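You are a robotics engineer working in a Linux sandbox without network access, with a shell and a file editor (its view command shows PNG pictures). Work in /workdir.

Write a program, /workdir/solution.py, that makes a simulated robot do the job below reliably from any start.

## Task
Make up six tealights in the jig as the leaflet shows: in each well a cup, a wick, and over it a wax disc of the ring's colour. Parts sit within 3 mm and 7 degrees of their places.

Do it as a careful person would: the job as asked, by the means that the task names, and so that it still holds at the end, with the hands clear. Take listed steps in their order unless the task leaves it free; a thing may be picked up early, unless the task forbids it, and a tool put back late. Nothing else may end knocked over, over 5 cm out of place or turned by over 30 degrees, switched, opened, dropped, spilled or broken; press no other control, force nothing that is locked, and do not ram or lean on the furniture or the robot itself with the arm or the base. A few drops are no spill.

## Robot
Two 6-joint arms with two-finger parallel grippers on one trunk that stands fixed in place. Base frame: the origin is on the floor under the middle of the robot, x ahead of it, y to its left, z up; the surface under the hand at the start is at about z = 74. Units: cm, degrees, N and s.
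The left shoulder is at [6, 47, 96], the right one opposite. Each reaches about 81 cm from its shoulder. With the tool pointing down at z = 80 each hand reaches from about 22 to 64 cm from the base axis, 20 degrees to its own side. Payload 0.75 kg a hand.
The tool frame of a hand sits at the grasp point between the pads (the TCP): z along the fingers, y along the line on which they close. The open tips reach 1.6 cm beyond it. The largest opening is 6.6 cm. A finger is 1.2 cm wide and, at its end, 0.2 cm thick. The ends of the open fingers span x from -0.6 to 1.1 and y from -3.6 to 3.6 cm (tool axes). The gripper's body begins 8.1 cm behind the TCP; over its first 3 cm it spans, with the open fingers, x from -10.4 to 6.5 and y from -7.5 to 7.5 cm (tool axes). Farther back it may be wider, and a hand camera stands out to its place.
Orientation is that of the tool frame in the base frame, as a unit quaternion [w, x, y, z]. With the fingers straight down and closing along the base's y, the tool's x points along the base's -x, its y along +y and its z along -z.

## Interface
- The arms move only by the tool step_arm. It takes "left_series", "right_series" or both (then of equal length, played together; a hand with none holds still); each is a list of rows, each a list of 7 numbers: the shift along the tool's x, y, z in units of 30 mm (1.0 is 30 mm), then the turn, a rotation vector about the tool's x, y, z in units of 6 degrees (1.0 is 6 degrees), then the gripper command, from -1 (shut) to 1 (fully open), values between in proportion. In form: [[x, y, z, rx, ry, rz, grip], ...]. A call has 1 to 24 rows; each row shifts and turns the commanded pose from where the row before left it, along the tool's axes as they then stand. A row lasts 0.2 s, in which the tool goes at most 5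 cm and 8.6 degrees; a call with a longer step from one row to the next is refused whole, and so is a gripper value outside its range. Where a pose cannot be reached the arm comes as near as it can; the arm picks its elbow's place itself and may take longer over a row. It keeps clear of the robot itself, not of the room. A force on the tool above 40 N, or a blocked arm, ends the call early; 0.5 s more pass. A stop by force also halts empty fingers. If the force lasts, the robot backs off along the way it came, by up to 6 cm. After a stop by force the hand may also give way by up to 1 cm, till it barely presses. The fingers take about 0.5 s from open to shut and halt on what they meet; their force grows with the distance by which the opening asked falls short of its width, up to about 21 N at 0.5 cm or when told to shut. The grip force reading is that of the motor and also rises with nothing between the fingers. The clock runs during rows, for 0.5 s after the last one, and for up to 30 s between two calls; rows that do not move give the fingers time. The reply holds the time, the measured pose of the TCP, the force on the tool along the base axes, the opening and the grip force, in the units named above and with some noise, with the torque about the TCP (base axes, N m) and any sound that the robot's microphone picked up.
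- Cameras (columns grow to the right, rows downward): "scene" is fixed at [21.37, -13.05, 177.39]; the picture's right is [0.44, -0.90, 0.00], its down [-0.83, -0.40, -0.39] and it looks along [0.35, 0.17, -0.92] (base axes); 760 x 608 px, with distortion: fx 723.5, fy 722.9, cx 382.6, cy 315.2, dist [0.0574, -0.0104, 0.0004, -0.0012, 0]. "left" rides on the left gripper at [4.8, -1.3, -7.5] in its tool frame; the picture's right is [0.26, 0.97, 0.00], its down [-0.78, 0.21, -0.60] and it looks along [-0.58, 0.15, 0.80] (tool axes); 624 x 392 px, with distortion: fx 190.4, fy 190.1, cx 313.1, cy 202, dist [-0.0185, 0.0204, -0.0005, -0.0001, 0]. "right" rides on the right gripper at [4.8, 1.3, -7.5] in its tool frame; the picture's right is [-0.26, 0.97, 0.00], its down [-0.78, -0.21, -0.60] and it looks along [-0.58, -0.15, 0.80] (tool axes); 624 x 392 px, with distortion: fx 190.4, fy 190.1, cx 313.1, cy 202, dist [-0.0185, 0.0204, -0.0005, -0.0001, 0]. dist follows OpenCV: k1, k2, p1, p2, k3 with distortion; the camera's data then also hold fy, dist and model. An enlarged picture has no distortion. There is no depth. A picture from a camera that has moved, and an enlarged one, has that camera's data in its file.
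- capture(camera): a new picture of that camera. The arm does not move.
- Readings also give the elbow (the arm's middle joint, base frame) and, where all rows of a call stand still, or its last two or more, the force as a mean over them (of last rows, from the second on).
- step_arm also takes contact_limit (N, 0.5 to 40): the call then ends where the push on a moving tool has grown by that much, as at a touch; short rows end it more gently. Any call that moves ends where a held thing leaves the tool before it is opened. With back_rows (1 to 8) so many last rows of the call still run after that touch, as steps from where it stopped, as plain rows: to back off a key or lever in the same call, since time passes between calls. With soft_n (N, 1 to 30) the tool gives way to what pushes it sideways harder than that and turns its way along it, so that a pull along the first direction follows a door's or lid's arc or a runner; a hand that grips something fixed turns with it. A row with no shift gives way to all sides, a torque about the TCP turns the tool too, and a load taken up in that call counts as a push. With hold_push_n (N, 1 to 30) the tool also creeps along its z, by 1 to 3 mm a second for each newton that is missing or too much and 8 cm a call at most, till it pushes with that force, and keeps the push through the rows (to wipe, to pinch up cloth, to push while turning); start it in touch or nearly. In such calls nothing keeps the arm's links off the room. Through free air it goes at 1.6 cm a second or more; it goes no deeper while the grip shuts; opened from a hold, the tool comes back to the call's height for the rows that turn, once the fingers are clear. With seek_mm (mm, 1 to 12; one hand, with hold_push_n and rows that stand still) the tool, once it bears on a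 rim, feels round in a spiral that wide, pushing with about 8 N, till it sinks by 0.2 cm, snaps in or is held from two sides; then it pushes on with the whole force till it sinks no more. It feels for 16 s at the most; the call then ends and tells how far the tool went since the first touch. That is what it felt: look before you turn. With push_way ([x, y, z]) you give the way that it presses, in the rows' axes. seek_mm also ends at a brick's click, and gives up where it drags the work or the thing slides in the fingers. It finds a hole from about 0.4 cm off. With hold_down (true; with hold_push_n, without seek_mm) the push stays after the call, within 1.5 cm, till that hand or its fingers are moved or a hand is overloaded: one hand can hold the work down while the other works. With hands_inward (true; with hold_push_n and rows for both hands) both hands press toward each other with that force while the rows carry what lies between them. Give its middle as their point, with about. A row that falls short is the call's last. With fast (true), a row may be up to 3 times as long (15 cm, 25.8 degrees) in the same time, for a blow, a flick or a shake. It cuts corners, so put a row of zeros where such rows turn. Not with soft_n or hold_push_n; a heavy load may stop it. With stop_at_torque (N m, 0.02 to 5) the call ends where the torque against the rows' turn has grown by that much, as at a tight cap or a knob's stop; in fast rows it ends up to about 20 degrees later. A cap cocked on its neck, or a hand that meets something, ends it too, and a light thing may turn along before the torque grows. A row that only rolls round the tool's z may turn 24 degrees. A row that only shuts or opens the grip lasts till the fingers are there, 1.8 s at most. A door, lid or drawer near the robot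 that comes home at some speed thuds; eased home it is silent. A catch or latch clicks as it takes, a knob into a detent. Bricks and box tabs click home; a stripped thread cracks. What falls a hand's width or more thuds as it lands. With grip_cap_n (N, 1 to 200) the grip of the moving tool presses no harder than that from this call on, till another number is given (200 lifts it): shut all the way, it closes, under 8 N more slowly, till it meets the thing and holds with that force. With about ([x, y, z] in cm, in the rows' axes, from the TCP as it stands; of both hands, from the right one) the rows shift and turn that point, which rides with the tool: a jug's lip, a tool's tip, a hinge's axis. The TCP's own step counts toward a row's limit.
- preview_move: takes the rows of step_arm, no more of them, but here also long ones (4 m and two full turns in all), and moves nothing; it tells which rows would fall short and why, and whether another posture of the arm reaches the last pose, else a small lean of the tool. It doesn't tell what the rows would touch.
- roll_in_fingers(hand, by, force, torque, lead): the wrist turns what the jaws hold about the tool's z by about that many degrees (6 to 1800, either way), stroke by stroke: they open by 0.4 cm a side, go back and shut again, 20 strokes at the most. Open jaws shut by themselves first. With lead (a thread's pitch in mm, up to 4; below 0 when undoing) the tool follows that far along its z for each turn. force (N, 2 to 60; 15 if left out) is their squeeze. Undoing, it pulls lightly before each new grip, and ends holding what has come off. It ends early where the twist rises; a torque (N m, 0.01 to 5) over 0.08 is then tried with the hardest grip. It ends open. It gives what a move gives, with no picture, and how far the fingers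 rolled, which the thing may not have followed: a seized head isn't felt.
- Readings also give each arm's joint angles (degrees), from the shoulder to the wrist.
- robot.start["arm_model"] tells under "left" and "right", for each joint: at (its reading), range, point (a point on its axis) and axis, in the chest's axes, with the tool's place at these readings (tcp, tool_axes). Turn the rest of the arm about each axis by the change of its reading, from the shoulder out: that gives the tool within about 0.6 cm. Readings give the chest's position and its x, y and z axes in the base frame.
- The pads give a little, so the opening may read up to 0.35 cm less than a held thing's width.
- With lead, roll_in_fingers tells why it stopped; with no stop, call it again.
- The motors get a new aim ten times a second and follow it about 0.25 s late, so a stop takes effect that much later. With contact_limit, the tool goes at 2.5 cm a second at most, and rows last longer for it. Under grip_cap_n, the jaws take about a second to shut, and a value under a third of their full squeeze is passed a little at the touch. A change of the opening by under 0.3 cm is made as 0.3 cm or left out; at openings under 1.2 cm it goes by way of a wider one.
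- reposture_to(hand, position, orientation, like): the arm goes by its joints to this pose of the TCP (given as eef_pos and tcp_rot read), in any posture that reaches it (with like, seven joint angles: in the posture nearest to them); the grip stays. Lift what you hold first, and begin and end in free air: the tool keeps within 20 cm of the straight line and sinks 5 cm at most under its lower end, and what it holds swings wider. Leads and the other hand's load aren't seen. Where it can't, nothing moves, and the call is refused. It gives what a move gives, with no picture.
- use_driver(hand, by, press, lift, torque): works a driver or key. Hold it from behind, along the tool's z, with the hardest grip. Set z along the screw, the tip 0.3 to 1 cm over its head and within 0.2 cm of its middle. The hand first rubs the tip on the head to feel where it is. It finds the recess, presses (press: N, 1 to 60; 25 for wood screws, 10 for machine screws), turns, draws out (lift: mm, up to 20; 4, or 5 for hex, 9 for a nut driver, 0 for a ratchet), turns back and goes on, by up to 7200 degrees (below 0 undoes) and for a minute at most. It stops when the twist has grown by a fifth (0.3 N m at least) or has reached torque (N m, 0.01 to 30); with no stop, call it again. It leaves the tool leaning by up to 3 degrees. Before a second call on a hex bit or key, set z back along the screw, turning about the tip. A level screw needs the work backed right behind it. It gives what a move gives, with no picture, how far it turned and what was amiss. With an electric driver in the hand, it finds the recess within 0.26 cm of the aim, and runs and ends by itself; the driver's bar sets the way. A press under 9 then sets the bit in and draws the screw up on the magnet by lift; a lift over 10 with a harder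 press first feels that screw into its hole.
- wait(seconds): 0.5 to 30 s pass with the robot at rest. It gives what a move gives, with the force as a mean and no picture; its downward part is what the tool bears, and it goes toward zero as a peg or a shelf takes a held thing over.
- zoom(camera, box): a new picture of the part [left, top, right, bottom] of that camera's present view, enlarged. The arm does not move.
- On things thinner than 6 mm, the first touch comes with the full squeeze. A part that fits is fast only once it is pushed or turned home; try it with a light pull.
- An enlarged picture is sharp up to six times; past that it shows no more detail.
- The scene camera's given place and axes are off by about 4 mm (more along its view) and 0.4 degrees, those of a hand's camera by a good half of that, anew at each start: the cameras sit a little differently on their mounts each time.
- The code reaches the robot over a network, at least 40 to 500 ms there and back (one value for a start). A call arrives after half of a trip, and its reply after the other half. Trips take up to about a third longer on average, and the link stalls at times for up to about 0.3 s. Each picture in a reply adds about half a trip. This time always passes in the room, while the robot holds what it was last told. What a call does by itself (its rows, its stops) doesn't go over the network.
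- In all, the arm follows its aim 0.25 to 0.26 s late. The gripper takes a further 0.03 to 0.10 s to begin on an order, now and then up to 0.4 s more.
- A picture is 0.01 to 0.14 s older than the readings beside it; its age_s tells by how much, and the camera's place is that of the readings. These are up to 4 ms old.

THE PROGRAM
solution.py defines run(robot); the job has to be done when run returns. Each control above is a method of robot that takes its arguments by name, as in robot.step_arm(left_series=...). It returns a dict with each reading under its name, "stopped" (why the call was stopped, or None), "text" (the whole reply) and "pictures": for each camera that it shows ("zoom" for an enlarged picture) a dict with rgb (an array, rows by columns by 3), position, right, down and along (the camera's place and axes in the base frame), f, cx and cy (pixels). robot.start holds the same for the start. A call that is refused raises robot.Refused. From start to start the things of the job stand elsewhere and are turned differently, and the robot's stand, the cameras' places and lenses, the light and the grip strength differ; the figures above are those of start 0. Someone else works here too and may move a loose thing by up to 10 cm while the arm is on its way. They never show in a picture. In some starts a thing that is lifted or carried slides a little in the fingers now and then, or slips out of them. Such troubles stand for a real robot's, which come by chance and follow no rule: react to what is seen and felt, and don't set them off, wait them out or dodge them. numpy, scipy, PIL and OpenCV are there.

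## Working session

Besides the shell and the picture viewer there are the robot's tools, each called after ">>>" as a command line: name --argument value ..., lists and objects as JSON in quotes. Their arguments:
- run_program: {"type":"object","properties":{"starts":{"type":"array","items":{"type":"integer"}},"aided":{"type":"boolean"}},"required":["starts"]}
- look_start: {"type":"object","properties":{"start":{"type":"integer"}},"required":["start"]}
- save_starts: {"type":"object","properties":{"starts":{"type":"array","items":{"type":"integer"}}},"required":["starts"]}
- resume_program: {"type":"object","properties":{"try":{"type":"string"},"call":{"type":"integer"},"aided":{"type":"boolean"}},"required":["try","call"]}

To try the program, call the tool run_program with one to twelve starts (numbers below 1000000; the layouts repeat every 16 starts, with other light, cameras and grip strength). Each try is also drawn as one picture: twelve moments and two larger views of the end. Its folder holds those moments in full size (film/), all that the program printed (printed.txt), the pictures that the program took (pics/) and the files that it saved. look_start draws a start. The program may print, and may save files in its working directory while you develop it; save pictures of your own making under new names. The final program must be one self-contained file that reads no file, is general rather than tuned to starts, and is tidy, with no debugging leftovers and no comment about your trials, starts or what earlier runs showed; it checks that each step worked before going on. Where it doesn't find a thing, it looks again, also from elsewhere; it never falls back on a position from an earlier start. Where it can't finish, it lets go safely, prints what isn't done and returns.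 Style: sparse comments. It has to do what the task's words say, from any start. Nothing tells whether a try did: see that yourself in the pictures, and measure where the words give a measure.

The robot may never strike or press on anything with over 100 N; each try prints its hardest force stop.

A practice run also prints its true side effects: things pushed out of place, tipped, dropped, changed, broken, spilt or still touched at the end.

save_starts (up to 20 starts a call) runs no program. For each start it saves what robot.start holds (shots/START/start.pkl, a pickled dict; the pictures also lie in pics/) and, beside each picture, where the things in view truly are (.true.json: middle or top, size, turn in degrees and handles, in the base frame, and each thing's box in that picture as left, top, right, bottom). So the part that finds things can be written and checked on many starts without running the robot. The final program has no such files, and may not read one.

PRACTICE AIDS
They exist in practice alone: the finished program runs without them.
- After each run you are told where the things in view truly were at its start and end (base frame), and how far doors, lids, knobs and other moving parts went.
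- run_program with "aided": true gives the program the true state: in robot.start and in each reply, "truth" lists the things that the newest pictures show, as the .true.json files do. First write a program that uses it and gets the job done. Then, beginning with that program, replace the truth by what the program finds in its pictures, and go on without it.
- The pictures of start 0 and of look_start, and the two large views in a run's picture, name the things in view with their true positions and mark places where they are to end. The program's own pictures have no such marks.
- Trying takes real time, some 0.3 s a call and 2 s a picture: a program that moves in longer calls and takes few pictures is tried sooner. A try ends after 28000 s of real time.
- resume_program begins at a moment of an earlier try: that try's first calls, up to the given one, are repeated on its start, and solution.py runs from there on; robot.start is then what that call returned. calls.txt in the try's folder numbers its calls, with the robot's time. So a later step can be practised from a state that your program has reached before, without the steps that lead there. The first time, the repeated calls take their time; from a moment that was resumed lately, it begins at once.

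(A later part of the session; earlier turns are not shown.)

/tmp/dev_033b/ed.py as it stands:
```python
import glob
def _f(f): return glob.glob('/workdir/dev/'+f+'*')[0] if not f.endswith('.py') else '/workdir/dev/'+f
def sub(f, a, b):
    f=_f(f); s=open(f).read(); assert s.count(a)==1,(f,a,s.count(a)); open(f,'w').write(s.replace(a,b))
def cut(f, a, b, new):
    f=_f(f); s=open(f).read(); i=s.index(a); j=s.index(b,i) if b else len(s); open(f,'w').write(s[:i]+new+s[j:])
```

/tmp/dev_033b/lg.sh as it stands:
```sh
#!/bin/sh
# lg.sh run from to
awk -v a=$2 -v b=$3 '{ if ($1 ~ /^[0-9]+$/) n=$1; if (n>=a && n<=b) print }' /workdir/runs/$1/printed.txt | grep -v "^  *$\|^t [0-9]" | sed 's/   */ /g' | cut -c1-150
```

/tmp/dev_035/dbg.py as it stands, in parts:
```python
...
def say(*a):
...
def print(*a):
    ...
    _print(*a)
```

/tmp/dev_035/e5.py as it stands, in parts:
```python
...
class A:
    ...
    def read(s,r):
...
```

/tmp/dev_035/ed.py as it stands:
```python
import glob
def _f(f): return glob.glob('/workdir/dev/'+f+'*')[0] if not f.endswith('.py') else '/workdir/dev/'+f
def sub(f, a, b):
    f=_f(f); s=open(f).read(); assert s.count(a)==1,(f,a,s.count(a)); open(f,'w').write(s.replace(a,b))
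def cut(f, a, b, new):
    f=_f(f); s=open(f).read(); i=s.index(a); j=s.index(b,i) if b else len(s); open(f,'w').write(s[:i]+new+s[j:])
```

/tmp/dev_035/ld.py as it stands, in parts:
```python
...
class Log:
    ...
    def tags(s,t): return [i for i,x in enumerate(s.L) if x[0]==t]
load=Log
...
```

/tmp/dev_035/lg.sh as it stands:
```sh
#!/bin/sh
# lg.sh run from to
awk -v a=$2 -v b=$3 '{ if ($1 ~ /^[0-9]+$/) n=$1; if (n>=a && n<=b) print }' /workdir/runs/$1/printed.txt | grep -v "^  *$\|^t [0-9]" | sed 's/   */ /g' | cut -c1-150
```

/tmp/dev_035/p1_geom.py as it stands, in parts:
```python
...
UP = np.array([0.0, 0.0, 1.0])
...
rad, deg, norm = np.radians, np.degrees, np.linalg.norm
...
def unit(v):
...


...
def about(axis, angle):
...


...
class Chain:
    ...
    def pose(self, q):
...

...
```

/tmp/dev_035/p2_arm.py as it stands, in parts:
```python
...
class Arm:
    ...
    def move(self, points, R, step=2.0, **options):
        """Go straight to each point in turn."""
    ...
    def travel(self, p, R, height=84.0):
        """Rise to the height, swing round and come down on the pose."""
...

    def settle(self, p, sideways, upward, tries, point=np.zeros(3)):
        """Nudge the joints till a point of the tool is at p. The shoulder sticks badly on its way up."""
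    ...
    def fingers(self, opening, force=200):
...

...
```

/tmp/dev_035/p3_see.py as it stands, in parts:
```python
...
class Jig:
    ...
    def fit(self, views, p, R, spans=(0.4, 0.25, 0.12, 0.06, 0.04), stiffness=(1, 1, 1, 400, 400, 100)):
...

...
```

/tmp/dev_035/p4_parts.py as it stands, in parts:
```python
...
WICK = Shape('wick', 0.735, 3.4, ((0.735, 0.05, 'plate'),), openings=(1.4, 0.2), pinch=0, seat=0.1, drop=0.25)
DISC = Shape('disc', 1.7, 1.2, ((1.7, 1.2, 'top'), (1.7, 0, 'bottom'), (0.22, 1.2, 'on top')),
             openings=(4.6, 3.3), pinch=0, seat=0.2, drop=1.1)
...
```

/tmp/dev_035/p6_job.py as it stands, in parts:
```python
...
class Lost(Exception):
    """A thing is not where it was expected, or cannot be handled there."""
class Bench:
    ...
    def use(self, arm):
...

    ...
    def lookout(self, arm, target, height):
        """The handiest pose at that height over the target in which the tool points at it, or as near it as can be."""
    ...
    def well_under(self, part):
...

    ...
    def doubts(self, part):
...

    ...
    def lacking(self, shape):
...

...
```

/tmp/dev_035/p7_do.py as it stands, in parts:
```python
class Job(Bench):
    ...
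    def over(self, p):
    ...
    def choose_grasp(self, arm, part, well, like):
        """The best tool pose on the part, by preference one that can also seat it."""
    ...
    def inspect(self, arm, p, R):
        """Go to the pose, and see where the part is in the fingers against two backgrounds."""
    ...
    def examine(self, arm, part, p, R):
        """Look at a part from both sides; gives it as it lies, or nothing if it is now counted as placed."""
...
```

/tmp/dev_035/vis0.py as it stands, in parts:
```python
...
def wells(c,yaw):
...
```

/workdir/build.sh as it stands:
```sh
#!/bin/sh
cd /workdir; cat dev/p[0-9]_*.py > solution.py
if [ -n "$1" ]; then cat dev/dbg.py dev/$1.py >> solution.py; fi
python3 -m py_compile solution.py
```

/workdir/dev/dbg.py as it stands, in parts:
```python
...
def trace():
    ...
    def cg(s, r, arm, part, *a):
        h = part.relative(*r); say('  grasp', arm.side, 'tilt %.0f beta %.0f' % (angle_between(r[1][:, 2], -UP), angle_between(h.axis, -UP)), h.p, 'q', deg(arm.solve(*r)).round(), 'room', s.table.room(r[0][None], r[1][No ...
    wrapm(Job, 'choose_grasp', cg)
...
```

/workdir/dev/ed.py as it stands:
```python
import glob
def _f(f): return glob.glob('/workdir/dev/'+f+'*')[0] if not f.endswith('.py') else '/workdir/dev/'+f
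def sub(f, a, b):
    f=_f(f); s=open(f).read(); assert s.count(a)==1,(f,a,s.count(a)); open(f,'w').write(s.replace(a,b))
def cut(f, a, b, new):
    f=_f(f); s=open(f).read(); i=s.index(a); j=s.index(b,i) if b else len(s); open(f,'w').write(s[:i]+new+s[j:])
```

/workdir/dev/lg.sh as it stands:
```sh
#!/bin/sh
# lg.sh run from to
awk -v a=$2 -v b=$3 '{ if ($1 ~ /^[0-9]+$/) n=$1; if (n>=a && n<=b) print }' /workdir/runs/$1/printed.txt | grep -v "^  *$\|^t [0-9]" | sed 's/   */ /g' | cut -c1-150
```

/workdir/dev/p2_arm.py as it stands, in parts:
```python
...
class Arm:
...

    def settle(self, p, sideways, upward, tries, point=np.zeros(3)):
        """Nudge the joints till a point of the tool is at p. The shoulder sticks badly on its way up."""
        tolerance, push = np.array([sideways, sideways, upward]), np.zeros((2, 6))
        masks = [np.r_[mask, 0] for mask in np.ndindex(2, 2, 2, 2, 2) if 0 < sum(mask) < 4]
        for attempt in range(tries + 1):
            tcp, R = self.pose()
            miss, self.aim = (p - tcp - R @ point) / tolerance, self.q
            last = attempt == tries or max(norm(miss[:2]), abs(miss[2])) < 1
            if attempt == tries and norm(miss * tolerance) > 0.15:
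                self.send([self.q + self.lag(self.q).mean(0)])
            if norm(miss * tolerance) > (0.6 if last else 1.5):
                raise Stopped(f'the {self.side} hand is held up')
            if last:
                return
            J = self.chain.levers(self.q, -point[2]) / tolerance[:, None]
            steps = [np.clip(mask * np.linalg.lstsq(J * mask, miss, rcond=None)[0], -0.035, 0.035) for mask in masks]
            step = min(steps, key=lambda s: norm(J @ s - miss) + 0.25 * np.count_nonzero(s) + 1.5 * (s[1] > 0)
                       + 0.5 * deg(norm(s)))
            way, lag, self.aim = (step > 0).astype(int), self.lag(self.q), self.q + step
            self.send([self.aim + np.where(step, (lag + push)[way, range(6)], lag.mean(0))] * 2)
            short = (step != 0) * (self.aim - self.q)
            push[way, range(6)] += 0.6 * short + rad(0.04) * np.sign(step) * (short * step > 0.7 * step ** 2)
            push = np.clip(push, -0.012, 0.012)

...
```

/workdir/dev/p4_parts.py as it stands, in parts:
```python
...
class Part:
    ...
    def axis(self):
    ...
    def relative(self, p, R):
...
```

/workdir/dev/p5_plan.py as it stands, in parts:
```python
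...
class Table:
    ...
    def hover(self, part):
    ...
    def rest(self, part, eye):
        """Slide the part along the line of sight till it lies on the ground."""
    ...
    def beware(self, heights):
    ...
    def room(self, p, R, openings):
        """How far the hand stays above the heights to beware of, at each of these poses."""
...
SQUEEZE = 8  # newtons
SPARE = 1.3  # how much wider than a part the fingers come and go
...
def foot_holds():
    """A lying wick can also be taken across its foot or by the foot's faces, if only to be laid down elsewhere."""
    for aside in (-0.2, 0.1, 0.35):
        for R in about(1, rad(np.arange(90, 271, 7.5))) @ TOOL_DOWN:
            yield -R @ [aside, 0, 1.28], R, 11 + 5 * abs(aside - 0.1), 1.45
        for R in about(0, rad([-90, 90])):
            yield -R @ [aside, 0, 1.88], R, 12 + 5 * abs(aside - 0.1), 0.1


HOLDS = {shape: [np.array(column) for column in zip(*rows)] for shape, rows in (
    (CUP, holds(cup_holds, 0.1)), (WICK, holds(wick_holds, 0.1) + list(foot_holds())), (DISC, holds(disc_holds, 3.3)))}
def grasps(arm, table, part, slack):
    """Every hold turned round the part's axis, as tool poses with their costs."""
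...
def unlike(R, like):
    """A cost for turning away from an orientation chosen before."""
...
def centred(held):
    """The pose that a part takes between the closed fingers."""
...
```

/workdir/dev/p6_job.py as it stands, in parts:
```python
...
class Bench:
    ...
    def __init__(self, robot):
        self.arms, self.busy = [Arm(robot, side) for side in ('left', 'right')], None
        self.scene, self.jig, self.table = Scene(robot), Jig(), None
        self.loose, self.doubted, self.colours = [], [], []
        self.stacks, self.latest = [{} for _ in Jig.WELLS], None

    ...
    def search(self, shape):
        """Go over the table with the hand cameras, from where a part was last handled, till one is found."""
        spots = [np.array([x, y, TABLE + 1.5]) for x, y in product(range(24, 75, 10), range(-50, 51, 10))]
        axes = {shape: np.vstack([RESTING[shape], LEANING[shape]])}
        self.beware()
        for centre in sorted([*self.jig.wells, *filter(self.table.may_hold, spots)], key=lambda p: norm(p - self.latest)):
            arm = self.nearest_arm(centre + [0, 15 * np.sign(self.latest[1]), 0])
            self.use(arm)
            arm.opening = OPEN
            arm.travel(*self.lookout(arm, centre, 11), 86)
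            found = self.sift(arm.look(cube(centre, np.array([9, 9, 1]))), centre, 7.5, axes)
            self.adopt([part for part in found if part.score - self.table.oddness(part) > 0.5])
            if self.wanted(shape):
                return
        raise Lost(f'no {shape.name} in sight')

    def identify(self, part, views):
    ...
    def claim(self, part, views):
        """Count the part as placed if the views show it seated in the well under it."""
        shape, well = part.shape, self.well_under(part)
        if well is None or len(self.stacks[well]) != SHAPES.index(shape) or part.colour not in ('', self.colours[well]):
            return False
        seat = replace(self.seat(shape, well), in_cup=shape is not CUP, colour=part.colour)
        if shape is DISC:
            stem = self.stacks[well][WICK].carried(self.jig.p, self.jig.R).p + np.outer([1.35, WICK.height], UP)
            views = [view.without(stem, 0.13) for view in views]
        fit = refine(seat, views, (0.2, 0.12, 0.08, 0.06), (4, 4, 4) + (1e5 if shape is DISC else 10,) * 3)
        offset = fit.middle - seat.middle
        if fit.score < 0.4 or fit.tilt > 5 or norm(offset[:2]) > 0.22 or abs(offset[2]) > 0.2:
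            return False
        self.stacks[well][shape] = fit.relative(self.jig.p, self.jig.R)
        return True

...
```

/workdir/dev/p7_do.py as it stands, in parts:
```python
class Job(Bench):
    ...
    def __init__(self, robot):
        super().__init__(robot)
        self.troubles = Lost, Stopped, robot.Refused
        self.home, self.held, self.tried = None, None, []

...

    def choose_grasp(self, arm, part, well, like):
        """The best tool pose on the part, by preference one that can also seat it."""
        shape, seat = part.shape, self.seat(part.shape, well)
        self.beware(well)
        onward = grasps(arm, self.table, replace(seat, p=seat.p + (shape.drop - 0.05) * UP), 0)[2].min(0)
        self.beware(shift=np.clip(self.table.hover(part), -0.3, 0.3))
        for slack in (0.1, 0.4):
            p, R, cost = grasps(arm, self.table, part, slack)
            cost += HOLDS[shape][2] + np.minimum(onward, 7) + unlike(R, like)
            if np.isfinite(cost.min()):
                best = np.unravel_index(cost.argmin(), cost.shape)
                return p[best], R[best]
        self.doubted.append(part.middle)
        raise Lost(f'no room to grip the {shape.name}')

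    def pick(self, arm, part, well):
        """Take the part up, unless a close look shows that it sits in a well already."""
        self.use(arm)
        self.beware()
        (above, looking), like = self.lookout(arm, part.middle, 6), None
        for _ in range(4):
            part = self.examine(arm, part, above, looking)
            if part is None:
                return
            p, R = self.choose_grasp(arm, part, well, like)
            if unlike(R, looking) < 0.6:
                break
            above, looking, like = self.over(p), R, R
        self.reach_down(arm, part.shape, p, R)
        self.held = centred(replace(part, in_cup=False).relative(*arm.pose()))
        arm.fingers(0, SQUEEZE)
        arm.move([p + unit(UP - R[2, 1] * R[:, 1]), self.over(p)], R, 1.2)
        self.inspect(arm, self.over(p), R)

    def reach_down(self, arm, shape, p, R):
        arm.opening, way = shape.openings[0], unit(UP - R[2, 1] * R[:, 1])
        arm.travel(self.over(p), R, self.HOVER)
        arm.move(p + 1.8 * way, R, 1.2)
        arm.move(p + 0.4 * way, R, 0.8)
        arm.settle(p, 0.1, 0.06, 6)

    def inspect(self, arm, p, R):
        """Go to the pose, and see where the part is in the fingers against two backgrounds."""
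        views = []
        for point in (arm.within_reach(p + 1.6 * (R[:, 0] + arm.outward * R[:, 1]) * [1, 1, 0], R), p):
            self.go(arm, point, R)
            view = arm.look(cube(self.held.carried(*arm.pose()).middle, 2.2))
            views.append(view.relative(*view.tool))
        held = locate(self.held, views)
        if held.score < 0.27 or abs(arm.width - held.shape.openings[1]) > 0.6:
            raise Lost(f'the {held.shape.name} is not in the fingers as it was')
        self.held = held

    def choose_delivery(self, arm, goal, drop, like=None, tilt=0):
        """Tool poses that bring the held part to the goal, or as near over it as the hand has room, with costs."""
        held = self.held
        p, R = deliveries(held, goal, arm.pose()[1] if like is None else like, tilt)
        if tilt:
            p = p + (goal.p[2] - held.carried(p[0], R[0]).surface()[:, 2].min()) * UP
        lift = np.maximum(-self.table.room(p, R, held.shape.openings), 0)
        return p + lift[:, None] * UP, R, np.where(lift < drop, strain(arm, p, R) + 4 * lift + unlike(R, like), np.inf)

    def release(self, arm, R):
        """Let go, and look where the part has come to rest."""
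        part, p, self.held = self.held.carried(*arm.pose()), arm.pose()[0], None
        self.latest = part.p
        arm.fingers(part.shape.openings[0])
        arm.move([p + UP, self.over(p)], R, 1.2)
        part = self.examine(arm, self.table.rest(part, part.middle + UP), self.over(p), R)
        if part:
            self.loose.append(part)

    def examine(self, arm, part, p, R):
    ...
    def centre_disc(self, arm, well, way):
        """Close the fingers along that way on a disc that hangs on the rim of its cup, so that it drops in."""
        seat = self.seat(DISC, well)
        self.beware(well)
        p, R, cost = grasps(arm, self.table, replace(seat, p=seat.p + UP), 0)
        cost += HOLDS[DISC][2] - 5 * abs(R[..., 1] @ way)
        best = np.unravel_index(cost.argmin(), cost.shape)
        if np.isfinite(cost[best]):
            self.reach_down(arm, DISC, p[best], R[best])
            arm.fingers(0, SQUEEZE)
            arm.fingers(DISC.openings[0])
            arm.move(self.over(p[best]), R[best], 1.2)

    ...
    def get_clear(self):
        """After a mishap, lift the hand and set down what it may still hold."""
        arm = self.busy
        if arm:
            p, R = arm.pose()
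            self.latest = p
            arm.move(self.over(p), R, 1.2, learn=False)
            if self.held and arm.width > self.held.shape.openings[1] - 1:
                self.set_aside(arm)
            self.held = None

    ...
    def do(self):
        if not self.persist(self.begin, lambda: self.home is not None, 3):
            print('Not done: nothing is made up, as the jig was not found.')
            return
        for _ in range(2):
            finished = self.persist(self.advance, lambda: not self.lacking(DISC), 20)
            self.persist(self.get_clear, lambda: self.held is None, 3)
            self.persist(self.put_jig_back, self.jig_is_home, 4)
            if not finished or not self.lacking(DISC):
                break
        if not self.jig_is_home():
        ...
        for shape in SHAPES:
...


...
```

```bash
cd /workdir && cat > /tmp/edit2.py <<'E'
exec(open('/workdir/dev/ed.py').read())
sub('p5_plan',"""        for R in about(0, rad([-90, 90])):
            yield -R @ [aside, 0, 1.88], R, 12 + 5 * abs(aside - 0.1), 0.1
""","""        for side, askew in product((-1, 1), (0, 15, 30)):
            R = about(0, side * rad(90 - askew))
            yield [0, 0.55 * side, 0] - R @ [aside, 0, 1.33], R, 12 + 5 * abs(aside - 0.1) + (askew / 15) ** 2, 0.1
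""")
sub('p2_arm',"def settle(self, p, sideways, upward, tries, point=np.zeros(3)):","def settle(self, p, sideways, upward, tries, point=np.zeros(3), keep_pressing=False):")
sub('p2_arm',"if attempt == tries and norm(miss * tolerance) > 0.15:","if attempt == tries and norm(miss * tolerance) > 0.15 and not keep_pressing:")
sub('p7_do',"self.home, self.held, self.tried = None, None, []","self.home, self.held, self.width, self.tried = None, None, 0, []")
cut('p7_do',"    def choose_grasp(","    def inspect(",'''    def choose_grasp(self, arm, part, well, like):
        """The best tool pose on the part, by preference one that can also seat it, and the width there."""
        shape, seat = part.shape, self.seat(part.shape, well)
        self.beware(well)
        onward = grasps(arm, self.table, replace(seat, p=seat.p + (shape.drop - 0.05) * UP), 0)[2].min(0)
        self.beware(shift=np.clip(self.table.hover(part), -0.3, 0.3) - 0.1 * (part.tilt > 60))
        p, R, cost = grasps(arm, self.table, part, 0.7)
        cost += HOLDS[shape][2] + np.minimum(onward, 7) + unlike(R, like)
        best = np.unravel_index(cost.argmin(), cost.shape)
        if np.isinf(cost[best]):
            raise Lost(f'no room to grip the {shape.name}')
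        return p[best], R[best], HOLDS[shape][3][best[1]]

    def pick(self, arm, part, well):
        """Take the part up, unless a close look shows that it sits in a well already."""
        self.use(arm)
        self.beware()
        (above, looking), like = self.lookout(arm, part.middle, 6), None
        for _ in range(4):
            part = self.examine(arm, part, above, looking)
            if part is None:
                return
            p, R, self.width = self.choose_grasp(arm, part, well, like)
            if unlike(R, looking) < 0.6:
                break
            above, looking, like = self.over(p), R, R
        self.reach_down(arm, p, R, self.width)
        self.held = centred(replace(part, in_cup=False).relative(*arm.pose()))
        arm.fingers(0, SQUEEZE)
        arm.move([p + unit(UP - R[2, 1] * R[:, 1]), self.over(p)], R, 1.2)
        self.inspect(arm, self.over(p), R)

    def reach_down(self, arm, p, R, width):
        arm.opening, way = width + SPARE, unit(UP - R[2, 1] * R[:, 1])
        arm.travel(self.over(p), R, self.HOVER)
        arm.move(p + 1.8 * way, R, 1.2)
        arm.move(p + 0.4 * way, R, 0.8)
        arm.settle(p, 0.1, 0.06, 6, keep_pressing=True)

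''')
sub('p7_do',"abs(arm.width - held.shape.openings[1]) > 0.6","abs(arm.width - self.width) > 0.6")
sub('p7_do',"self.table.room(p, R, held.shape.openings)","self.table.room(p, R, (self.width, self.width + SPARE))")
sub('p7_do',"arm.fingers(part.shape.openings[0])","arm.fingers(self.width + SPARE)")
sub('p7_do',"""            self.reach_down(arm, DISC, p[best], R[best])
            arm.fingers(0, SQUEEZE)
            arm.fingers(DISC.openings[0])
""","""            width = HOLDS[DISC][3][best[1]]
            self.reach_down(arm, p[best], R[best], width)
            arm.fingers(0, SQUEEZE)
            arm.fingers(width + SPARE)
""")
sub('p7_do',"arm.width > self.held.shape.openings[1] - 1","arm.width > self.width - 1")
sub('dbg',"h = part.relative(*r); say('  grasp', arm.side,","w = r[2]; r = r[:2]; h = part.relative(*r); say('  grasp', arm.side, 'DIA' if part.shape is WICK and w > 1 else 'FACE' if part.shape is WICK and abs(h.axis[1]) > .7 else '',")
sub('dbg',"part.shape.openings","(w, w + SPARE)")
E
python3 /tmp/edit2.py; python3 /tmp/t32.py | grep -v "^50\|^62"; cat > /tmp/t35.py <<'E'
exec(open('dev/ld.py').read())
import collections
for run in sorted(glob.glob('runs/03[35]_*')):
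    L=load(run[5:]); r=collections.defaultdict(list)
    for i in L.tags('claim'):
        d=L[i]; r[d['part'].shape.name].append('%.2f%s'%(d['part'].score,'' if d['ok'] else '*'))
    print(run[5:],{k:' '.join(v) for k,v in r.items()})
E
python3 /tmp/t35.py
```

```text
035_start20 188 <wick [ 67.6  -17.38  74.7 ] t101@3 s0.57> stem cost 34.6 room -0.29 tilt 35 beta 135 ys -10 q [  27.   10.  -29.  -11.   38. -144.]
035_start19 287 <wick [69.44 11.68 74.61] t101@-134 s0.60> face cost 14.2 room 0.22 tilt 41 beta 90 ys 11 q [-29.  10. -30.  -4.  29.  22.]
035_start19 258 <wick [66.75 12.78 74.62] t101@-90 s0.65> face cost 30.6 room -0.36 tilt 39 beta 105 ys -1 q [-34.  14. -37.  28.  33. -44.]
035_start27 147 <wick [ 45.88 -11.32  74.71] t101@92 s0.66> stem cost 11.6 room -0.00 tilt 11 beta 90 ys 0 q [ 46.  18. -37.  -8.  79. -43.]
035_start27 150 <wick [ 45.91 -11.21  74.58] t101@92 s0.67> stem cost 11.7 room -0.00 tilt 11 beta 90 ys 0 q [ 46.  17. -37.  -8.  79. -43.]
035_start27 206 <wick [68.62 31.81 74.66] t101@-2 s0.57> stem cost 22.7 room -0.02 tilt 27 beta 127 ys 0 q [-15.  17. -39.   9.  42. 161.]
035_start27 212 <wick [33.31 20.42 74.75] t101@37 s0.56> stem cost 10.9 room -0.01 tilt 48 beta 53 ys 0 q [-22.  33. -86. -42.  73. 147.]
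035_start27 215 <wick [33.38 20.45 74.71] t101@38 s0.66> stem cost 10.9 room -0.01 tilt 48 beta 53 ys 0 q [-22.  33. -86. -43.  73. 147.]
035_start27 218 <wick [33.39 20.46 74.69] t101@38 s0.67> stem cost 10.9 room -0.01 tilt 48 beta 53 ys 0 q [-22.  33. -86. -43.  73. 147.]
68 0 dia cost 12.5 room 0.02 tilt 27 beta 127 ys 0 q [-30.  12. -29.  -0.  47.  -0.]
68 20 dia cost 13.3 room 0.02 tilt 27 beta 127 ys 0 q [-33.  10. -24.  13.  52. -29.]
68 40 dia cost 15.3 room 0.10 tilt 42 beta 142 ys 0 q [-39.  11. -31.  43.  48. -72.]
68 60 face cost 14.2 room 0.48 tilt 29 beta 105 ys 2 q [-26.  14. -33. -15.  45.  35.]
68 80 face cost 13.4 room 0.34 tilt 32 beta 90 ys -11 q [-25.  13. -32. -24.  47.  25.]
68 100 face cost 13.0 room 0.34 tilt 32 beta 90 ys -11 q [-28.  18. -41.  -9.  36.  -5.]
68 120 face cost 13.2 room 0.34 tilt 32 beta 90 ys -11 q [-32.  17. -40.  12.  37. -43.]
68 140 stem cost 9.8 room -0.02 tilt 49 beta 53 ys 0 q [-19.  14. -42. -58.  43.  89.]
68 160 stem cost 9.6 room 0.01 tilt 26 beta 75 ys 0 q [-26.  13. -31. -13.  49.  30.]
68 180 stem cost 9.4 room 0.01 tilt 26 beta 75 ys 0 q [-30.  16. -36.  -0.  44.   0.]
74 0 none
74 20 none
74 40 none
74 60 face cost 19.0 room 0.14 tilt 50 beta 120 ys 9 q [-30.  10. -35.  -0.  15.  12.]
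74 80 face cost 15.6 room 0.26 tilt 49 beta 105 ys -1 q [-30.  10. -33.   1.  18.  -3.]
74 100 face cost 16.7 room 0.29 tilt 51 beta 90 ys -11 q [-30.  10. -35.   3.  14. -18.]
74 120 stem cost 32.9 room -0.53 tilt 47 beta 75 ys 39 q [-28.   9. -33.  -9.  19.  70.]
74 140 stem cost 27.9 room -0.45 tilt 52 beta 52 ys 20 q [-23.   9. -34. -54.  26.  94.]
74 160 stem cost 15.6 room -0.17 tilt 49 beta 52 ys 10 q [-27.  10. -36. -31.  19.  51.]
74 180 stem cost 9.1 room -0.02 tilt 49 beta 53 ys 0 q [-30.  11. -36.  -0.  16.   0.]
033_start0 {'cup': '0.67 0.70 0.69 0.67 0.65 0.67', 'wick': '0.58 0.55 0.60 0.55 0.60 0.52 0.54 0.63 0.58 0.55 0.43 0.56', 'disc': '0.59 0.48 0.50 0.51 0.33* 0.43 0.52'}
033_start11 {'cup': '0.68 0.69 0.66 0.70 0.72 0.67', 'wick': '0.55 0.59 0.51'}
033_start3 {'cup': '0.69 0.72 0.70 0.67 0.71 0.72', 'wick': '0.60 0.49 0.40 0.65 0.51'}
033_start4 {'cup': '0.71 0.68 0.69 0.69 0.73 0.70', 'wick': '0.59 0.62 0.61'}
033_start6 {'cup': '0.71 0.71 0.70 0.71 0.70 0.72', 'wick': '0.58 0.54 0.55 0.55 0.60'}
033_start9 {'cup': '0.63 0.71 0.74 0.69 0.71 0.62', 'wick': '0.52 0.52 0.57 0.57 0.58'}
035_start19 {'cup': '0.68 0.76 0.69 0.71 0.73 0.72', 'wick': '0.48 0.58 0.50 0.48 0.40*'}
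035_start20 {'cup': '0.71 0.68 0.70 0.68 0.74 0.72', 'wick': '0.58 0.43 0.54 0.57 0.55'}
035_start25 {'cup': '0.69 0.71 0.75 0.70 0.74 0.62', 'wick': '0.40* 0.59 0.08* 0.56 0.02* 0.50'}
035_start27 {'cup': '0.67 0.69 0.72 0.73 0.73 0.59', 'wick': '0.60 0.42 0.36* 0.53 0.59'}
```

```bash
cd /workdir && cat > /tmp/edit3.py <<'E'
exec(open('/workdir/dev/ed.py').read())
sub('p7_do',"""        if np.isinf(cost[best]):
            raise Lost(f'no room""","""        if np.isinf(cost[best]):
            self.loose.append(replace(part, score=0.3))
            raise Lost(f'no room""")
sub('p7_do',"""        part = self.examine(arm, self.table.rest(part, part.middle + UP), self.over(p), R)
        if part:
            self.loose.append(part)
""","""        part = self.table.rest(part, part.middle + UP)
        try:
            part = self.examine(arm, part, self.over(p), R)
        finally:
            if part:
                self.loose.append(part)
""")
sub('p7_do',"""            return norm(part.p - shoulder) + 0.1 * norm(self.jig.wells[well] - shoulder) + 30 * self.doubts(part) \\
                + 100 * max(0.6 - part.score, 0)
""","""            blocked = any(self.well_under(other) == well for other in self.loose if other is not part)
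            return norm(part.p - shoulder) + 0.1 * norm(self.jig.wells[well] - shoulder) + 200 * blocked \\
                + 30 * self.doubts(part) + 100 * max(0.6 - part.score, 0)
""")
sub('p6_job',"""                return
        raise Lost(f'no {shape.name} in sight')""","""                return
        self.vain_searches += 1
        raise Lost(f'no {shape.name} in sight')""")
sub('p6_job',"self.loose, self.doubted, self.colours = [], [], []","self.loose, self.doubted, self.colours, self.vain_searches = [], [], [], 0")
sub('p7_do',"lambda: not self.lacking(DISC), 20)","lambda: not self.lacking(DISC) or self.vain_searches > 1, 20)")
sub('p6_job',"if fit.score < 0.4 or fit.tilt > 5","if fit.score < (0.25 if shape is WICK else 0.4) or fit.tilt > 5")
E
python3 /tmp/edit3.py; sh dev/lg.sh 035_start27 20 45; sh dev/lg.sh 033_start0 225 330 | grep -v "jig d"
```

```text
 21 11 survey [47.66 4.14 76.2 ] -85.00 [6, 6, 6] [6, 6, 6]
 24 49 cal left 1 [-46. 36. -53. 0. 61. 0.] rms mm 0.01 deg 0.00
 25 53 cal left 2 [-56. 51. -90. 45. 23. -1.] rms mm 0.03 deg 0.05
 26 59 cal left 3 [-38. 51. -91. -44. 22. -0.] rms mm 0.03 deg 0.04
 27 68 cal left 4 [-60. 42. -70. 35. 48. 57.] rms mm 0.04 deg 0.05
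 27 88 stroke [42.38 3.68 76.2 ] [-1. -0.09] 6.00 True from [47.66 4.14 76.2 ] -85.00
 28 107 stroke [36.46 3.26 76.21] [-0.99 -0.11] 6.00 True from [41.73 3.83 76.21] -83.83
 29 118 STOPPED stopped in row 18 (left hand): the force on the tool passed its limit at 40 N (the readings are from after the stop); the commanded po
 29 121 stroke [39.63 14.18 76.24] [-0.19 -0.98] 4.50 False from [35.37 3.39 76.24] -83.17
 33 135 cal left 1 [-59. 44. -65. 1. 59. -1.] rms mm 0.01 deg 0.00
 34 139 cal left 2 [ -49. 58. -103. -54. 20. 56.] rms mm 0.02 deg 0.02
 35 147 cal left 3 [ -67. 24. -31. 16. 90. -100.] rms mm 0.02 deg 0.03
 36 158 cal left 4 [-54. 24. -29. -8. 91. 93.] rms mm 0.03 deg 0.03
 37 168 cal left 5 [-68. 57. -96. 34. 26. -82.] rms mm 0.09 deg 0.03
 38 172 cal left 6 [-40. 27. -46. -34. 82. -65.] rms mm 0.11 deg 0.04
 39 183 cal left 7 [-43. 43. -71. -34. 59. 121.] rms mm 0.11 deg 0.04
 40 196 cal left 8 [ -75. 40. -67. 34. 63. -122.] rms mm 0.15 deg 0.05
 41 201 cal left 9 [-45. 51. -87. -37. 40. -53.] rms mm 0.14 deg 0.05
 42 210 cal left 10 [-75. 29. -45. 29. 82. 23.] rms mm 0.15 deg 0.06
 45 220 cal right 1 [ 59. 43. -65. 0. 56. -0.] rms mm 0.00 deg 0.00
 226 854 ident <wick [ 58.66 -11.93 74.86] t0@-116 s0.78> hover -0.04
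 227 854 grasp right tilt 15 beta 15 [0.7 0. 3.37] q [ 32. 19. -34. 4. 59. 4.] room [1.58]
 227 861 settle [-0.1 0.6 -0.2] (0.1, 0.06, 6) [-0.5, -0.8, 2.5]
 229 867 held [0.73 0.01 3.34] beta 15 d [ 0. 0.01 -0.01] 0.4 deg s0.74 w 0.14
 232 873 held [0.74 0.01 3.34] beta 13 d [ 0.02 0. -0. ] 1.4 deg s0.54 w 0.14
 234 875 settle [ 1.7 1.1 -0.3] (0.3, 0.5, 3) [-11.0, -12.4, 1.6]
 234 882 settle [0.2 0.4 0.5] (0.05, 0.08, 12) [-5.0, -5.9, -1.7]
 236 889 SEATED 5 <wick [41.49 0.49 75.7 ] t0@-178 s0.52> off [-0. -0.01 0.03]
 238 893 ident <cdisc [ 47.74 -19.5 74.91] t0@-149 s0.93> hover 0.01
 239 893 grasp right tilt 0 beta 0 [-0. 0. 2.1] q [ 31. 35. -69. 5. 57. -6.] room [0.38]
 241 896 ident <cdisc [ 47.73 -19.52 74.89] t0@-101 s0.93> hover -0.01
 242 896 grasp right tilt 0 beta 0 [-0. 0. 2.1] q [ 31. 35. -69. 5. 56. -3.] room [0.38]
 242 904 settle [ 0.4 0.3 -0.5] (0.1, 0.06, 6) [-5.1, -3.3, -1.1]
 244 912 held [0.2 0.01 2.22] beta 0 d [0.14 0.01 0.17] 0.7 deg s0.81 w 3.36
 249 922 held [0.2 0.01 2.24] beta 0 d [-0. 0. 0.02] 0.2 deg s0.64 w 3.36
 251 922 SEATED 0 <wick [27.1 3.8 75.62] t0@-8 s0.54> off [-0.01 0.01 0.02]
 252 926 settle [-0.4 0.2 0.1] (0.05, 0.12, 16) [-2.9, -9.5, -2.5]
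 252 927 settle [-1. -2.4 -3.1] (0.3, 0.5, 3) [-4.9, -10.5, 2.0]
 252 931 settle [-0.1 0.4 0. ] (0.05, 0.12, 12) [-0.3, -1.6, -0.1]
 252 934 settle [0.1 0.3 0.2] (0.12, 0.08, 3) [-5.8, -14.1, 1.1]
 254 941 SEATED 0 <cdisc [27.14 3.82 75.66] t0@13 s0.59> off [ 0.02 0.03 -0.04]
 256 947 ident <gdisc [ 52.9 -26.25 74.9 ] t0@178 s0.92> hover -0.00
 257 947 grasp right tilt 0 beta 0 [ 0. -0. 2.1] q [ 22. 33. -64. 5. 59. -5.] room [0.38]
 259 950 ident <gdisc [ 52.9 -26.28 74.88] t0@160 s0.92> hover -0.02
 260 950 grasp right tilt 0 beta 0 [ 0. -0. 2.1] q [ 22. 33. -64. 5. 59. -6.] room [0.38]
 260 957 settle [0.9 0.3 0.4] (0.1, 0.06, 6) [-3.2, -2.4, 2.7]
 262 964 held [-0.03 0.01 2.11] beta 2 d [-0.14 0.01 -0.03] 1.2 deg s0.77 w 3.29
 267 975 held [0.05 0.01 2.29] beta 6 d [0.08 0. 0.18] 4.2 deg s0.61 w 3.29
 269 975 SEATED 2 <wick [32.23 -0.46 75.65] t0@-9 s0.63> off [-0. -0.02 0.01]
 270 979 settle [0.2 0.2 0.4] (0.05, 0.12, 16) [2.6, 4.0, -0.9]
 270 981 settle [ 0.7 -0.8 -0.6] (0.3, 0.5, 3) [1.2, 3.3, 3.9]
 270 994 settle [-0.2 0.7 0.2] (0.05, 0.12, 12) [2.8, 3.8, -0.6]
 270 997 settle [0.4 0.7 0.3] (0.12, 0.08, 3) [-6.3, -11.2, 1.6]
 272 1004 SEATED 2 <gdisc [32.28 -0.39 75.73] t0@-67 s0.48> off [ 0.04 0.05 -0.01]
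 274 1008 ident <rdisc [ 60.14 -26.76 74.89] t0@150 s0.91> hover -0.01
 275 1008 grasp right tilt 8 beta 8 [ 0.2 -0. 2.18] q [ 18. 25. -49. 5. 59. 5.] room [0.38]
 277 1012 ident <rdisc [ 60.15 -26.76 74.9 ] t0@50 s0.91> hover -0.00
 278 1012 grasp right tilt 7 beta 8 [ 0.2 -0. 2.18] q [ 18. 25. -49. 5. 59. 2.] room [0.38]
 278 1020 settle [-0.2 0.5 -0.1] (0.1, 0.06, 6) [-6.0, -2.3, -1.8]
 280 1028 held [0.2 0.01 2.27] beta 9 d [0.01 0.01 0.11] 1.4 deg s0.80 w 3.36
 285 1038 held [0.19 0.01 2.32] beta 9 d [-0.01 -0. 0.04] 0.1 deg s0.66 w 3.36
 287 1038 SEATED 4 <wick [37.32 -4.62 75.69] t0@-30 s0.58> off [ 0. -0.02 0.05]
 288 1042 settle [-0.1 -0.2 0.1] (0.05, 0.12, 16) [-5.6, -5.8, -2.8]
 288 1044 settle [ 0.1 -0.8 -0.3] (0.3, 0.5, 3) [1.5, 2.3, 3.8]
 288 1046 settle [-0.2 -0.4 -0.1] (0.05, 0.12, 12) [-4.9, -5.5, -2.6]
 288 1048 settle [-0.2 -0.4 0.2] (0.12, 0.08, 3) [-5.6, -8.5, 3.3]
 290 1055 SEATED 4 <rdisc [37.28 -4.66 75.76] t0@-149 s0.50> off [-0.04 -0.06 0.02]
 292 1058 ident <gdisc [51.56 -7.74 74.89] t0@-141 s0.86> hover -0.01
 293 1058 grasp right tilt 8 beta 7 [0.2 0. 2.18] q [ 38. 19. -38. 5. 65. -0.] room [0.38]
 295 1062 ident <gdisc [51.57 -7.7 74.89] t0@-112 s0.87> hover -0.01
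 296 1062 grasp right tilt 8 beta 7 [0.2 0. 2.18] q [ 38. 19. -37. 5. 65. 1.] room [0.38]
 296 1069 settle [0.3 0.2 0.2] (0.1, 0.06, 6) [-8.3, -6.7, -0.6]
 298 1078 held [0.24 0. 2.19] beta 8 d [0. 0. 0.] 0.1 deg s-0.08 w 0.00
the disc is not in the fingers as it was
 319 1086 survey [34.3 2.15 76.2 ] -38.99 [0, 0, 3] [0, 0, 3]
 321 1113 ident <gdisc [ 45.81 -14.64 74.9 ] t0@-145 s0.93> hover 0.00
 322 1113 grasp right tilt 8 beta 7 [0.2 0. 2.18] q [ 37. 37. -74. 5. 47. -0.] room [0.38]
 324 1117 ident <gdisc [ 45.8 -14.61 74.89] t0@-15 s0.91> hover -0.01
 325 1117 grasp right tilt 7 beta 7 [0.2 0. 2.18] q [ 36. 37. -74. 6. 47. -5.] room [0.38]
 325 1126 settle [0.1 0.1 0. ] (0.1, 0.06, 6) [-4.8, -3.7, -0.7]
 327 1134 held [0.28 0.01 2.28] beta 9 d [0.09 0.01 0.1 ] 1.4 deg s0.82 w 3.36
```

```bash
cd /workdir && ./build.sh e14
```

```text
(no output)
```

>>> run_program --starts '[19,20,25,27]'

```text
start 19: the program ran to its end; ended at 2022 s after 1282 calls; force stops 1, the hardest at 436 N; side effects: none; picture: runs/036_start19/film.png
truly, at the start (base frame, cm): tealight jig middle [56.7, -4.0, 75.1], turned 180.0 degrees; tealight cup middle [45.8, 30.9, 75.6], turned -90.0 degrees; wick middle [65.8, 37.2, 74.4], turned -148.0 degrees; cream wax disc middle [58.2, -20.0, 75.5], turned 164.0 degrees; tealight cup middle [41.5, 11.9, 75.3], turned -83.0 degrees; wick middle [66.8, 10.8, 74.4], turned -146.0 degrees; red wax disc middle [49.0, -21.1, 75.5], turned -92.0 degrees; tealight cup middle [62.0, 12.3, 75.4], turned 71.0 degrees; wick middle [60.1, 34.2, 76.6], turned 172.0 degrees; green wax disc middle [55.5, -31.1, 75.5], turned -100.0 degrees; tealight cup middle [55.7, 32.2, 75.6], turned 10.0 degrees; wick middle [59.7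, -28.7, 76.6], turned 174.0 degrees; red wax disc middle [63.1, -34.2, 75.5], turned -113.0 degrees; tealight cup middle [66.7, 28.0, 75.6], turned 53.0 degrees; wick middle [66.1, -39.1, 76.6], turned 109.0 degrees; green wax disc middle [66.9, -17.4, 75.3], turned 14.0 degrees
truly, at the end (base frame, cm): tealight jig middle [56.7, -3.6, 75.1], turned -180.0 degrees; tealight cup middle [50.1, -0.4, 76.3], turned -134.0 degrees; wick middle [56.5, -0.3, 77.4], turned -91.0 degrees; cream wax disc middle [63.2, -0.3, 76.3], turned -173.0 degrees; tealight cup middle [63.2, -6.9, 76.3], turned 138.0 degrees; wick middle [63.1, -0.3, 77.4], turned 48.0 degrees; red wax disc middle [63.1, -6.9, 76.3], turned -81.0 degrees; tealight cup middle [56.7, -6.8, 76.3], turned 72.0 degrees; wick middle [50.0, -0.4, 77.4], turned 157.0 degrees; green wax disc middle [56.6, -6.8, 76.3], turned -78.0 degrees; tealight cup middle [56.6, -0.3, 76.3], turned -45.0 degrees; wick middle [50.0, -6.8, 77.4], turned -162.0 degrees; red wax disc middle [56.5, -0.3, 76.3], turned -81.0 degrees; tealight cup middle [50.0, -6.9, 76.3], turned -17.0 degrees; wick middle [56.6, -6.8, 77.4], turned 157.0 degrees; green wax disc middle [50.0, -0.4, 76.3], turned 113.0 degrees
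                                                                                                                                                                                                                                                                                                                                                                                                                                                                                                                                                                                                                                                                                                                                                                                                                                                                                                                                                                                                                                                                                                                                                                                                                                                                                                                                                                                                                                                                                                                                                                                                                                                                                                                                                                                                                                                                                                                                                                                    
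t 2021 placed 18 events: 63 STOPPED stopped in row 1 (left; 63 stopped in row 1 (left hand): the held thing left the tool; the commanded pose is now the measured one; 65 no cup there; 78 the left hand is held up; 81 SA; 94 the left hand is held up; 97 SA; 110 the left hand is held up; 113 SA; 126 the left hand is held up; 126 STOPPED stopped in row 8 (left; 126 stopped in row 8 (left hand): the force on the tool passed its limit at 436 N (the readings are from after the stop); the commanded pose is now the measured one; 129 SA; 202 no cup there; 287 SA; 325 SA; 337 SA; 349 SA; 454 SA

start 20: the program ran to its end; ended at 1892 s after 972 calls; force stops 0; side effects: none; picture: runs/036_start20/film.png
truly, at the start (base frame, cm): tealight jig middle [46.2, -2.8, 75.1], turned -2.0 degrees; tealight cup middle [48.0, 40.9, 75.4], turned 144.0 degrees; wick middle [68.6, 37.9, 75.7], turned 162.0 degrees; cream wax disc middle [54.7, -23.2, 75.5], turned -88.0 degrees; tealight cup middle [47.3, 29.0, 75.6], turned 90.0 degrees; wick middle [62.8, 16.6, 75.7], turned 167.0 degrees; red wax disc middle [46.2, -17.4, 75.5], turned -167.0 degrees; tealight cup middle [47.3, 22.0, 75.6], turned 90.0 degrees; wick middle [59.3, 34.1, 76.6], turned 164.0 degrees; green wax disc middle [58.7, -30.1, 75.5], turned 114.0 degrees; tealight cup middle [64.2, 34.3, 75.6], turned 73.0 degrees; wick middle [62.5, -25.5, 76.6], turned -175.0 degrees; red wax disc middle [67.3, -32.3, 75.5], turned -131.0 degrees; tealight cup middle [60.0, 28.1, 75.6], turned -16.0 degrees; wick middle [48.8, -29.6, 76.6], turned -155.0 degrees; green wax disc middle [52.6, -14.8, 75.5], turned 112.0 degrees
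truly, at the end (base frame, cm): tealight jig middle [46.8, -2.4, 75.1], turned -7.0 degrees; tealight cup middle [53.7, 0.1, 76.3], turned 73.0 degrees; wick middle [47.0, 0.9, 77.4], turned 92.0 degrees; cream wax disc middle [53.7, 0.1, 76.3], turned -74.0 degrees; tealight cup middle [40.6, 1.7, 76.3], turned 29.0 degrees; wick middle [53.6, 0.1, 77.4], turned 141.0 degrees; red wax disc middle [46.3, -5.6, 76.3], turned -171.0 degrees; tealight cup middle [47.1, 0.8, 76.3], turned 38.0 degrees; wick middle [40.6, 1.5, 77.4], turned 119.0 degrees; green wax disc middle [52.9, -6.4, 76.3], turned 138.0 degrees; tealight cup middle [52.9, -6.5, 76.3], turned -10.0 degrees; wick middle [46.3, -5.6, 77.4], turned -162.0 degrees; red wax disc middle [40.6, 1.6, 76.3], turned -69.0 degrees; tealight cup middle [39.8, -4.8, 76.3], turned -84.0 degrees; wick middle [39.7, -4.8, 77.4], turned -128.0 degrees; green wax disc middle [47.1, 0.8, 76.3], turned 127.0 degrees
 358  1815     settle [0.1 0.8 0.7] (0.12, 0.08, 3) [1.8, 3.1, 5.5]
 360  1824 SEATED 1 <rdisc [27.25  1.76 75.75] t0@-39 s0.50> off [ 0.12 -0.05  0.01]
 361  1842 stroke [23.24  3.45 76.19] [ 0.99 -0.17] 6.00 False from [34.14 -0.52 76.19] 8.39
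 362  1861 stroke [28.47 -0.11 76.2 ] [ 1.   -0.01] 6.00 False from [38.66 -1.55 76.2 ] -0.38
 363  1879 stroke [34.14 -0.36 76.2 ] [ 0.9  -0.43] 2.25 False from [44.25 -1.72 76.2 ] -7.66
                                                                                                                                                                                                                                                                                                                                                                                                                                                                                                                                                                                                                                                                                                                                                                                                                                                                                                                                                                                                                                                                                                                                                                                                                                                                                                                                                                                                                                                                                                                                                                                                                                                                                                                                                                                                                                                                                                                                                                                                                                                                                
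t 1889 placed 18 events: 55 no cup there; 218 SA; 230 SA; 297 SA

start 25: the program ran to its end; ended at 1616 s after 974 calls; force stops 0; side effects: none; picture: runs/036_start25/film.png
truly, at the start (base frame, cm): tealight jig middle [49.8, -3.2, 75.1], turned -98.0 degrees; tealight cup middle [54.1, 30.7, 75.6], turned -68.0 degrees; wick middle [60.0, 11.7, 75.7], turned 143.0 degrees; cream wax disc middle [47.0, -20.0, 75.5], turned -69.0 degrees; tealight cup middle [65.6, 12.4, 75.3], turned -27.0 degrees; wick middle [65.0, 27.6, 76.6], turned -150.0 degrees; red wax disc middle [66.8, -34.6, 75.5], turned 99.0 degrees; tealight cup middle [43.5, 12.3, 75.4], turned 86.0 degrees; wick middle [58.3, 38.1, 74.4], turned -171.0 degrees; green wax disc middle [57.2, -33.3, 75.5], turned 128.0 degrees; tealight cup middle [57.9, 19.1, 75.6], turned 74.0 degrees; wick middle [66.3, -26.8, 76.6], turned -180.0 degrees; red wax disc middle [47.3, -35.0, 75.5], turned -90.0 degrees; tealight cup middle [63.0, 35.3, 75.6], turned 156.0 degrees; wick middle [59.5, -40.6, 75.8], turned 2.0 degrees; green wax disc middle [57.4, -24.0, 75.5], turned 72.0 degrees
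truly, at the end (base frame, cm): tealight jig middle [48.7, -3.2, 75.1], turned -100.0 degrees; tealight cup middle [46.5, 3.8, 76.3], turned -112.0 degrees; wick middle [45.3, -2.7, 77.4], turned 121.0 degrees; cream wax disc middle [46.5, 3.8, 76.3], turned -36.0 degrees; tealight cup middle [50.7, -10.3, 76.3], turned -17.0 degrees; wick middle [52.9, 2.7, 77.4], turned -178.0 degrees; red wax disc middle [52.9, 2.7, 76.3], turned 139.0 degrees; tealight cup middle [53.0, 2.7, 76.3], turned 103.0 degrees; wick middle [46.5, 3.8, 77.4], turned -71.0 degrees; green wax disc middle [44.2, -9.1, 76.3], turned 166.0 degrees; tealight cup middle [51.9, -3.8, 76.3], turned 34.0 degrees; wick middle [50.6, -10.3, 77.4], turned -153.0 degrees; red wax disc middle [45.3, -2.7, 76.3], turned -51.0 degrees; tealight cup middle [45.4, -2.6, 76.3], turned 102.0 degrees; wick middle [44.1, -9.1, 77.4], turned 118.0 degrees; green wax disc middle [51.8, -3.8, 76.3], turned 81.0 degrees
] (0.12, 0.08, 3) [-3.8, -6.9, -2.0]
 355  1557 SEATED 4 <rdisc [38.51  4.47 75.73] t0@-136 s0.52> off [-0.09 -0.04 -0.02]
 356  1573 stroke [27.85  1.45 76.19] [ 0.99 -0.14] 6.00 False from [34.41 -1.52 76.19] 82.05
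 357  1590 stroke [32.03 -1.88 76.17] [ 0.92 -0.4 ] 6.00 False from [39.17 -2.79 76.17] 66.30
 358  1606 stroke [35.34 -9.65 76.18] [ 1.   -0.04] 5.25 False from [44.66 -4.41 76.18] 69.55
                                                                                                                                                                                                                                                                                                                                                                                                                                                                                                                                                                                                                                                                                                                                                                                                                                                                                                                                                                                                                                                                                                                                                                                                                                                                                                                                                                                                                                                                                                                                                                                                                                                                                                                                                                                                                                                                                                                                                                                                                                                                                
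t 1615 placed 18 events: 220 the wick is not in the fingers as it was; 223 SA; 238 SA; 324 SA

start 27: the program ran to its end; ended at 2662 s after 1511 calls; force stops 0; side effects: none; picture: runs/036_start27/film.png
truly, at the start (base frame, cm): tealight jig middle [46.9, 4.4, 75.1], turned -84.0 degrees; tealight cup middle [46.5, 21.7, 75.6], turned -3.0 degrees; wick middle [68.8, 26.7, 75.7], turned 149.0 degrees; cream wax disc middle [60.5, -27.3, 75.5], turned 70.0 degrees; tealight cup middle [67.4, 21.6, 75.5], turned 128.0 degrees; wick middle [53.5, 23.5, 76.6], turned -164.0 degrees; red wax disc middle [66.7, -18.4, 75.5], turned 105.0 degrees; tealight cup middle [59.3, 33.1, 75.6], turned 86.0 degrees; wick middle [69.3, 32.1, 74.4], turned 79.0 degrees; green wax disc middle [57.6, -21.7, 75.5], turned -88.0 degrees; tealight cup middle [57.8, 38.8, 75.6], turned 79.0 degrees; wick middle [65.0, -8.5, 74.4], turned 2.0 degrees; red wax disc middle [48.4, -28.5, 75.5], turned -6.0 degrees; tealight cup middle [66.6, 37.5, 75.6], turned -148.0 degrees; wick middle [45.2, -9.3, 74.4], turned -175.0 degrees; green wax disc middle [51.8, -12.4, 75.5], turned 168.0 degrees
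truly, at the end (base frame, cm): tealight jig middle [46.2, 4.7, 75.1], turned -83.0 degrees; tealight cup middle [42.1, 10.8, 76.3], turned -48.0 degrees; wick middle [42.7, 4.3, 77.4], turned 110.0 degrees; cream wax disc middle [42.0, 10.8, 76.3], turned 120.0 degrees; tealight cup middle [50.2, -1.5, 76.3], turned 39.0 degrees; wick middle [42.0, 10.8, 77.4], turned 166.0 degrees; red wax disc middle [48.5, 11.7, 76.3], turned -142.0 degrees; tealight cup middle [42.8, 4.3, 76.3], turned 27.0 degrees; wick middle [48.5, 11.7, 77.4], turned -161.0 degrees; green wax disc middle [49.3, 5.1, 76.3], turned -130.0 degrees; tealight cup middle [48.6, 11.7, 76.3], turned 24.0 degrees; wick middle [49.3, 5.1, 77.4], turned -116.0 degrees; red wax disc middle [42.7, 4.3, 76.3], turned 36.0 degrees; tealight cup middle [43.6, -2.3, 76.3], turned 143.0 degrees; wick middle [43.5, -2.2, 77.4], turned -151.0 degrees; green wax disc middle [43.5, -2.3, 76.3], turned -172.0 degrees
oke [32.25  2.43 76.21] [0.89 0.45] 6.00 False from [39.07  3.47 76.21] -81.25
 571  2651 stroke [37.9   7.06 76.25] [ 0.97 -0.26] 3.00 False from [44.9   5.39 76.25] -86.95
                                                                                                                                                                                                                                                                                                                                                                                                                                                                                                                                                                                                                                                                                                                                                                                                                                                                                                                                                                                                                                                                                                                                                                                                                                                                                     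                                                                                                                                                                                                                                                                                                                                                                                                                                                                                                                                                                                                                                                                                                                                                                                           
t 2661 placed 18 events: 56 no cup there; 161 the wick is not in the fingers as it was; 164 SA; 192 SA; 227 SA; 239 SA; 248 SA; 257 SA; 269 SA; 278 SA; 287 SA; 296 SA; 305 SA; 314 SA; 323 SA; 332 SA; 341 SA; 350 SA; 359 SA; 368 SA; 377 SA; 389 SA; 395 the wick is not in the fingers as it was; 398 SA; 439 SA; 451 SA; 553 SA
```

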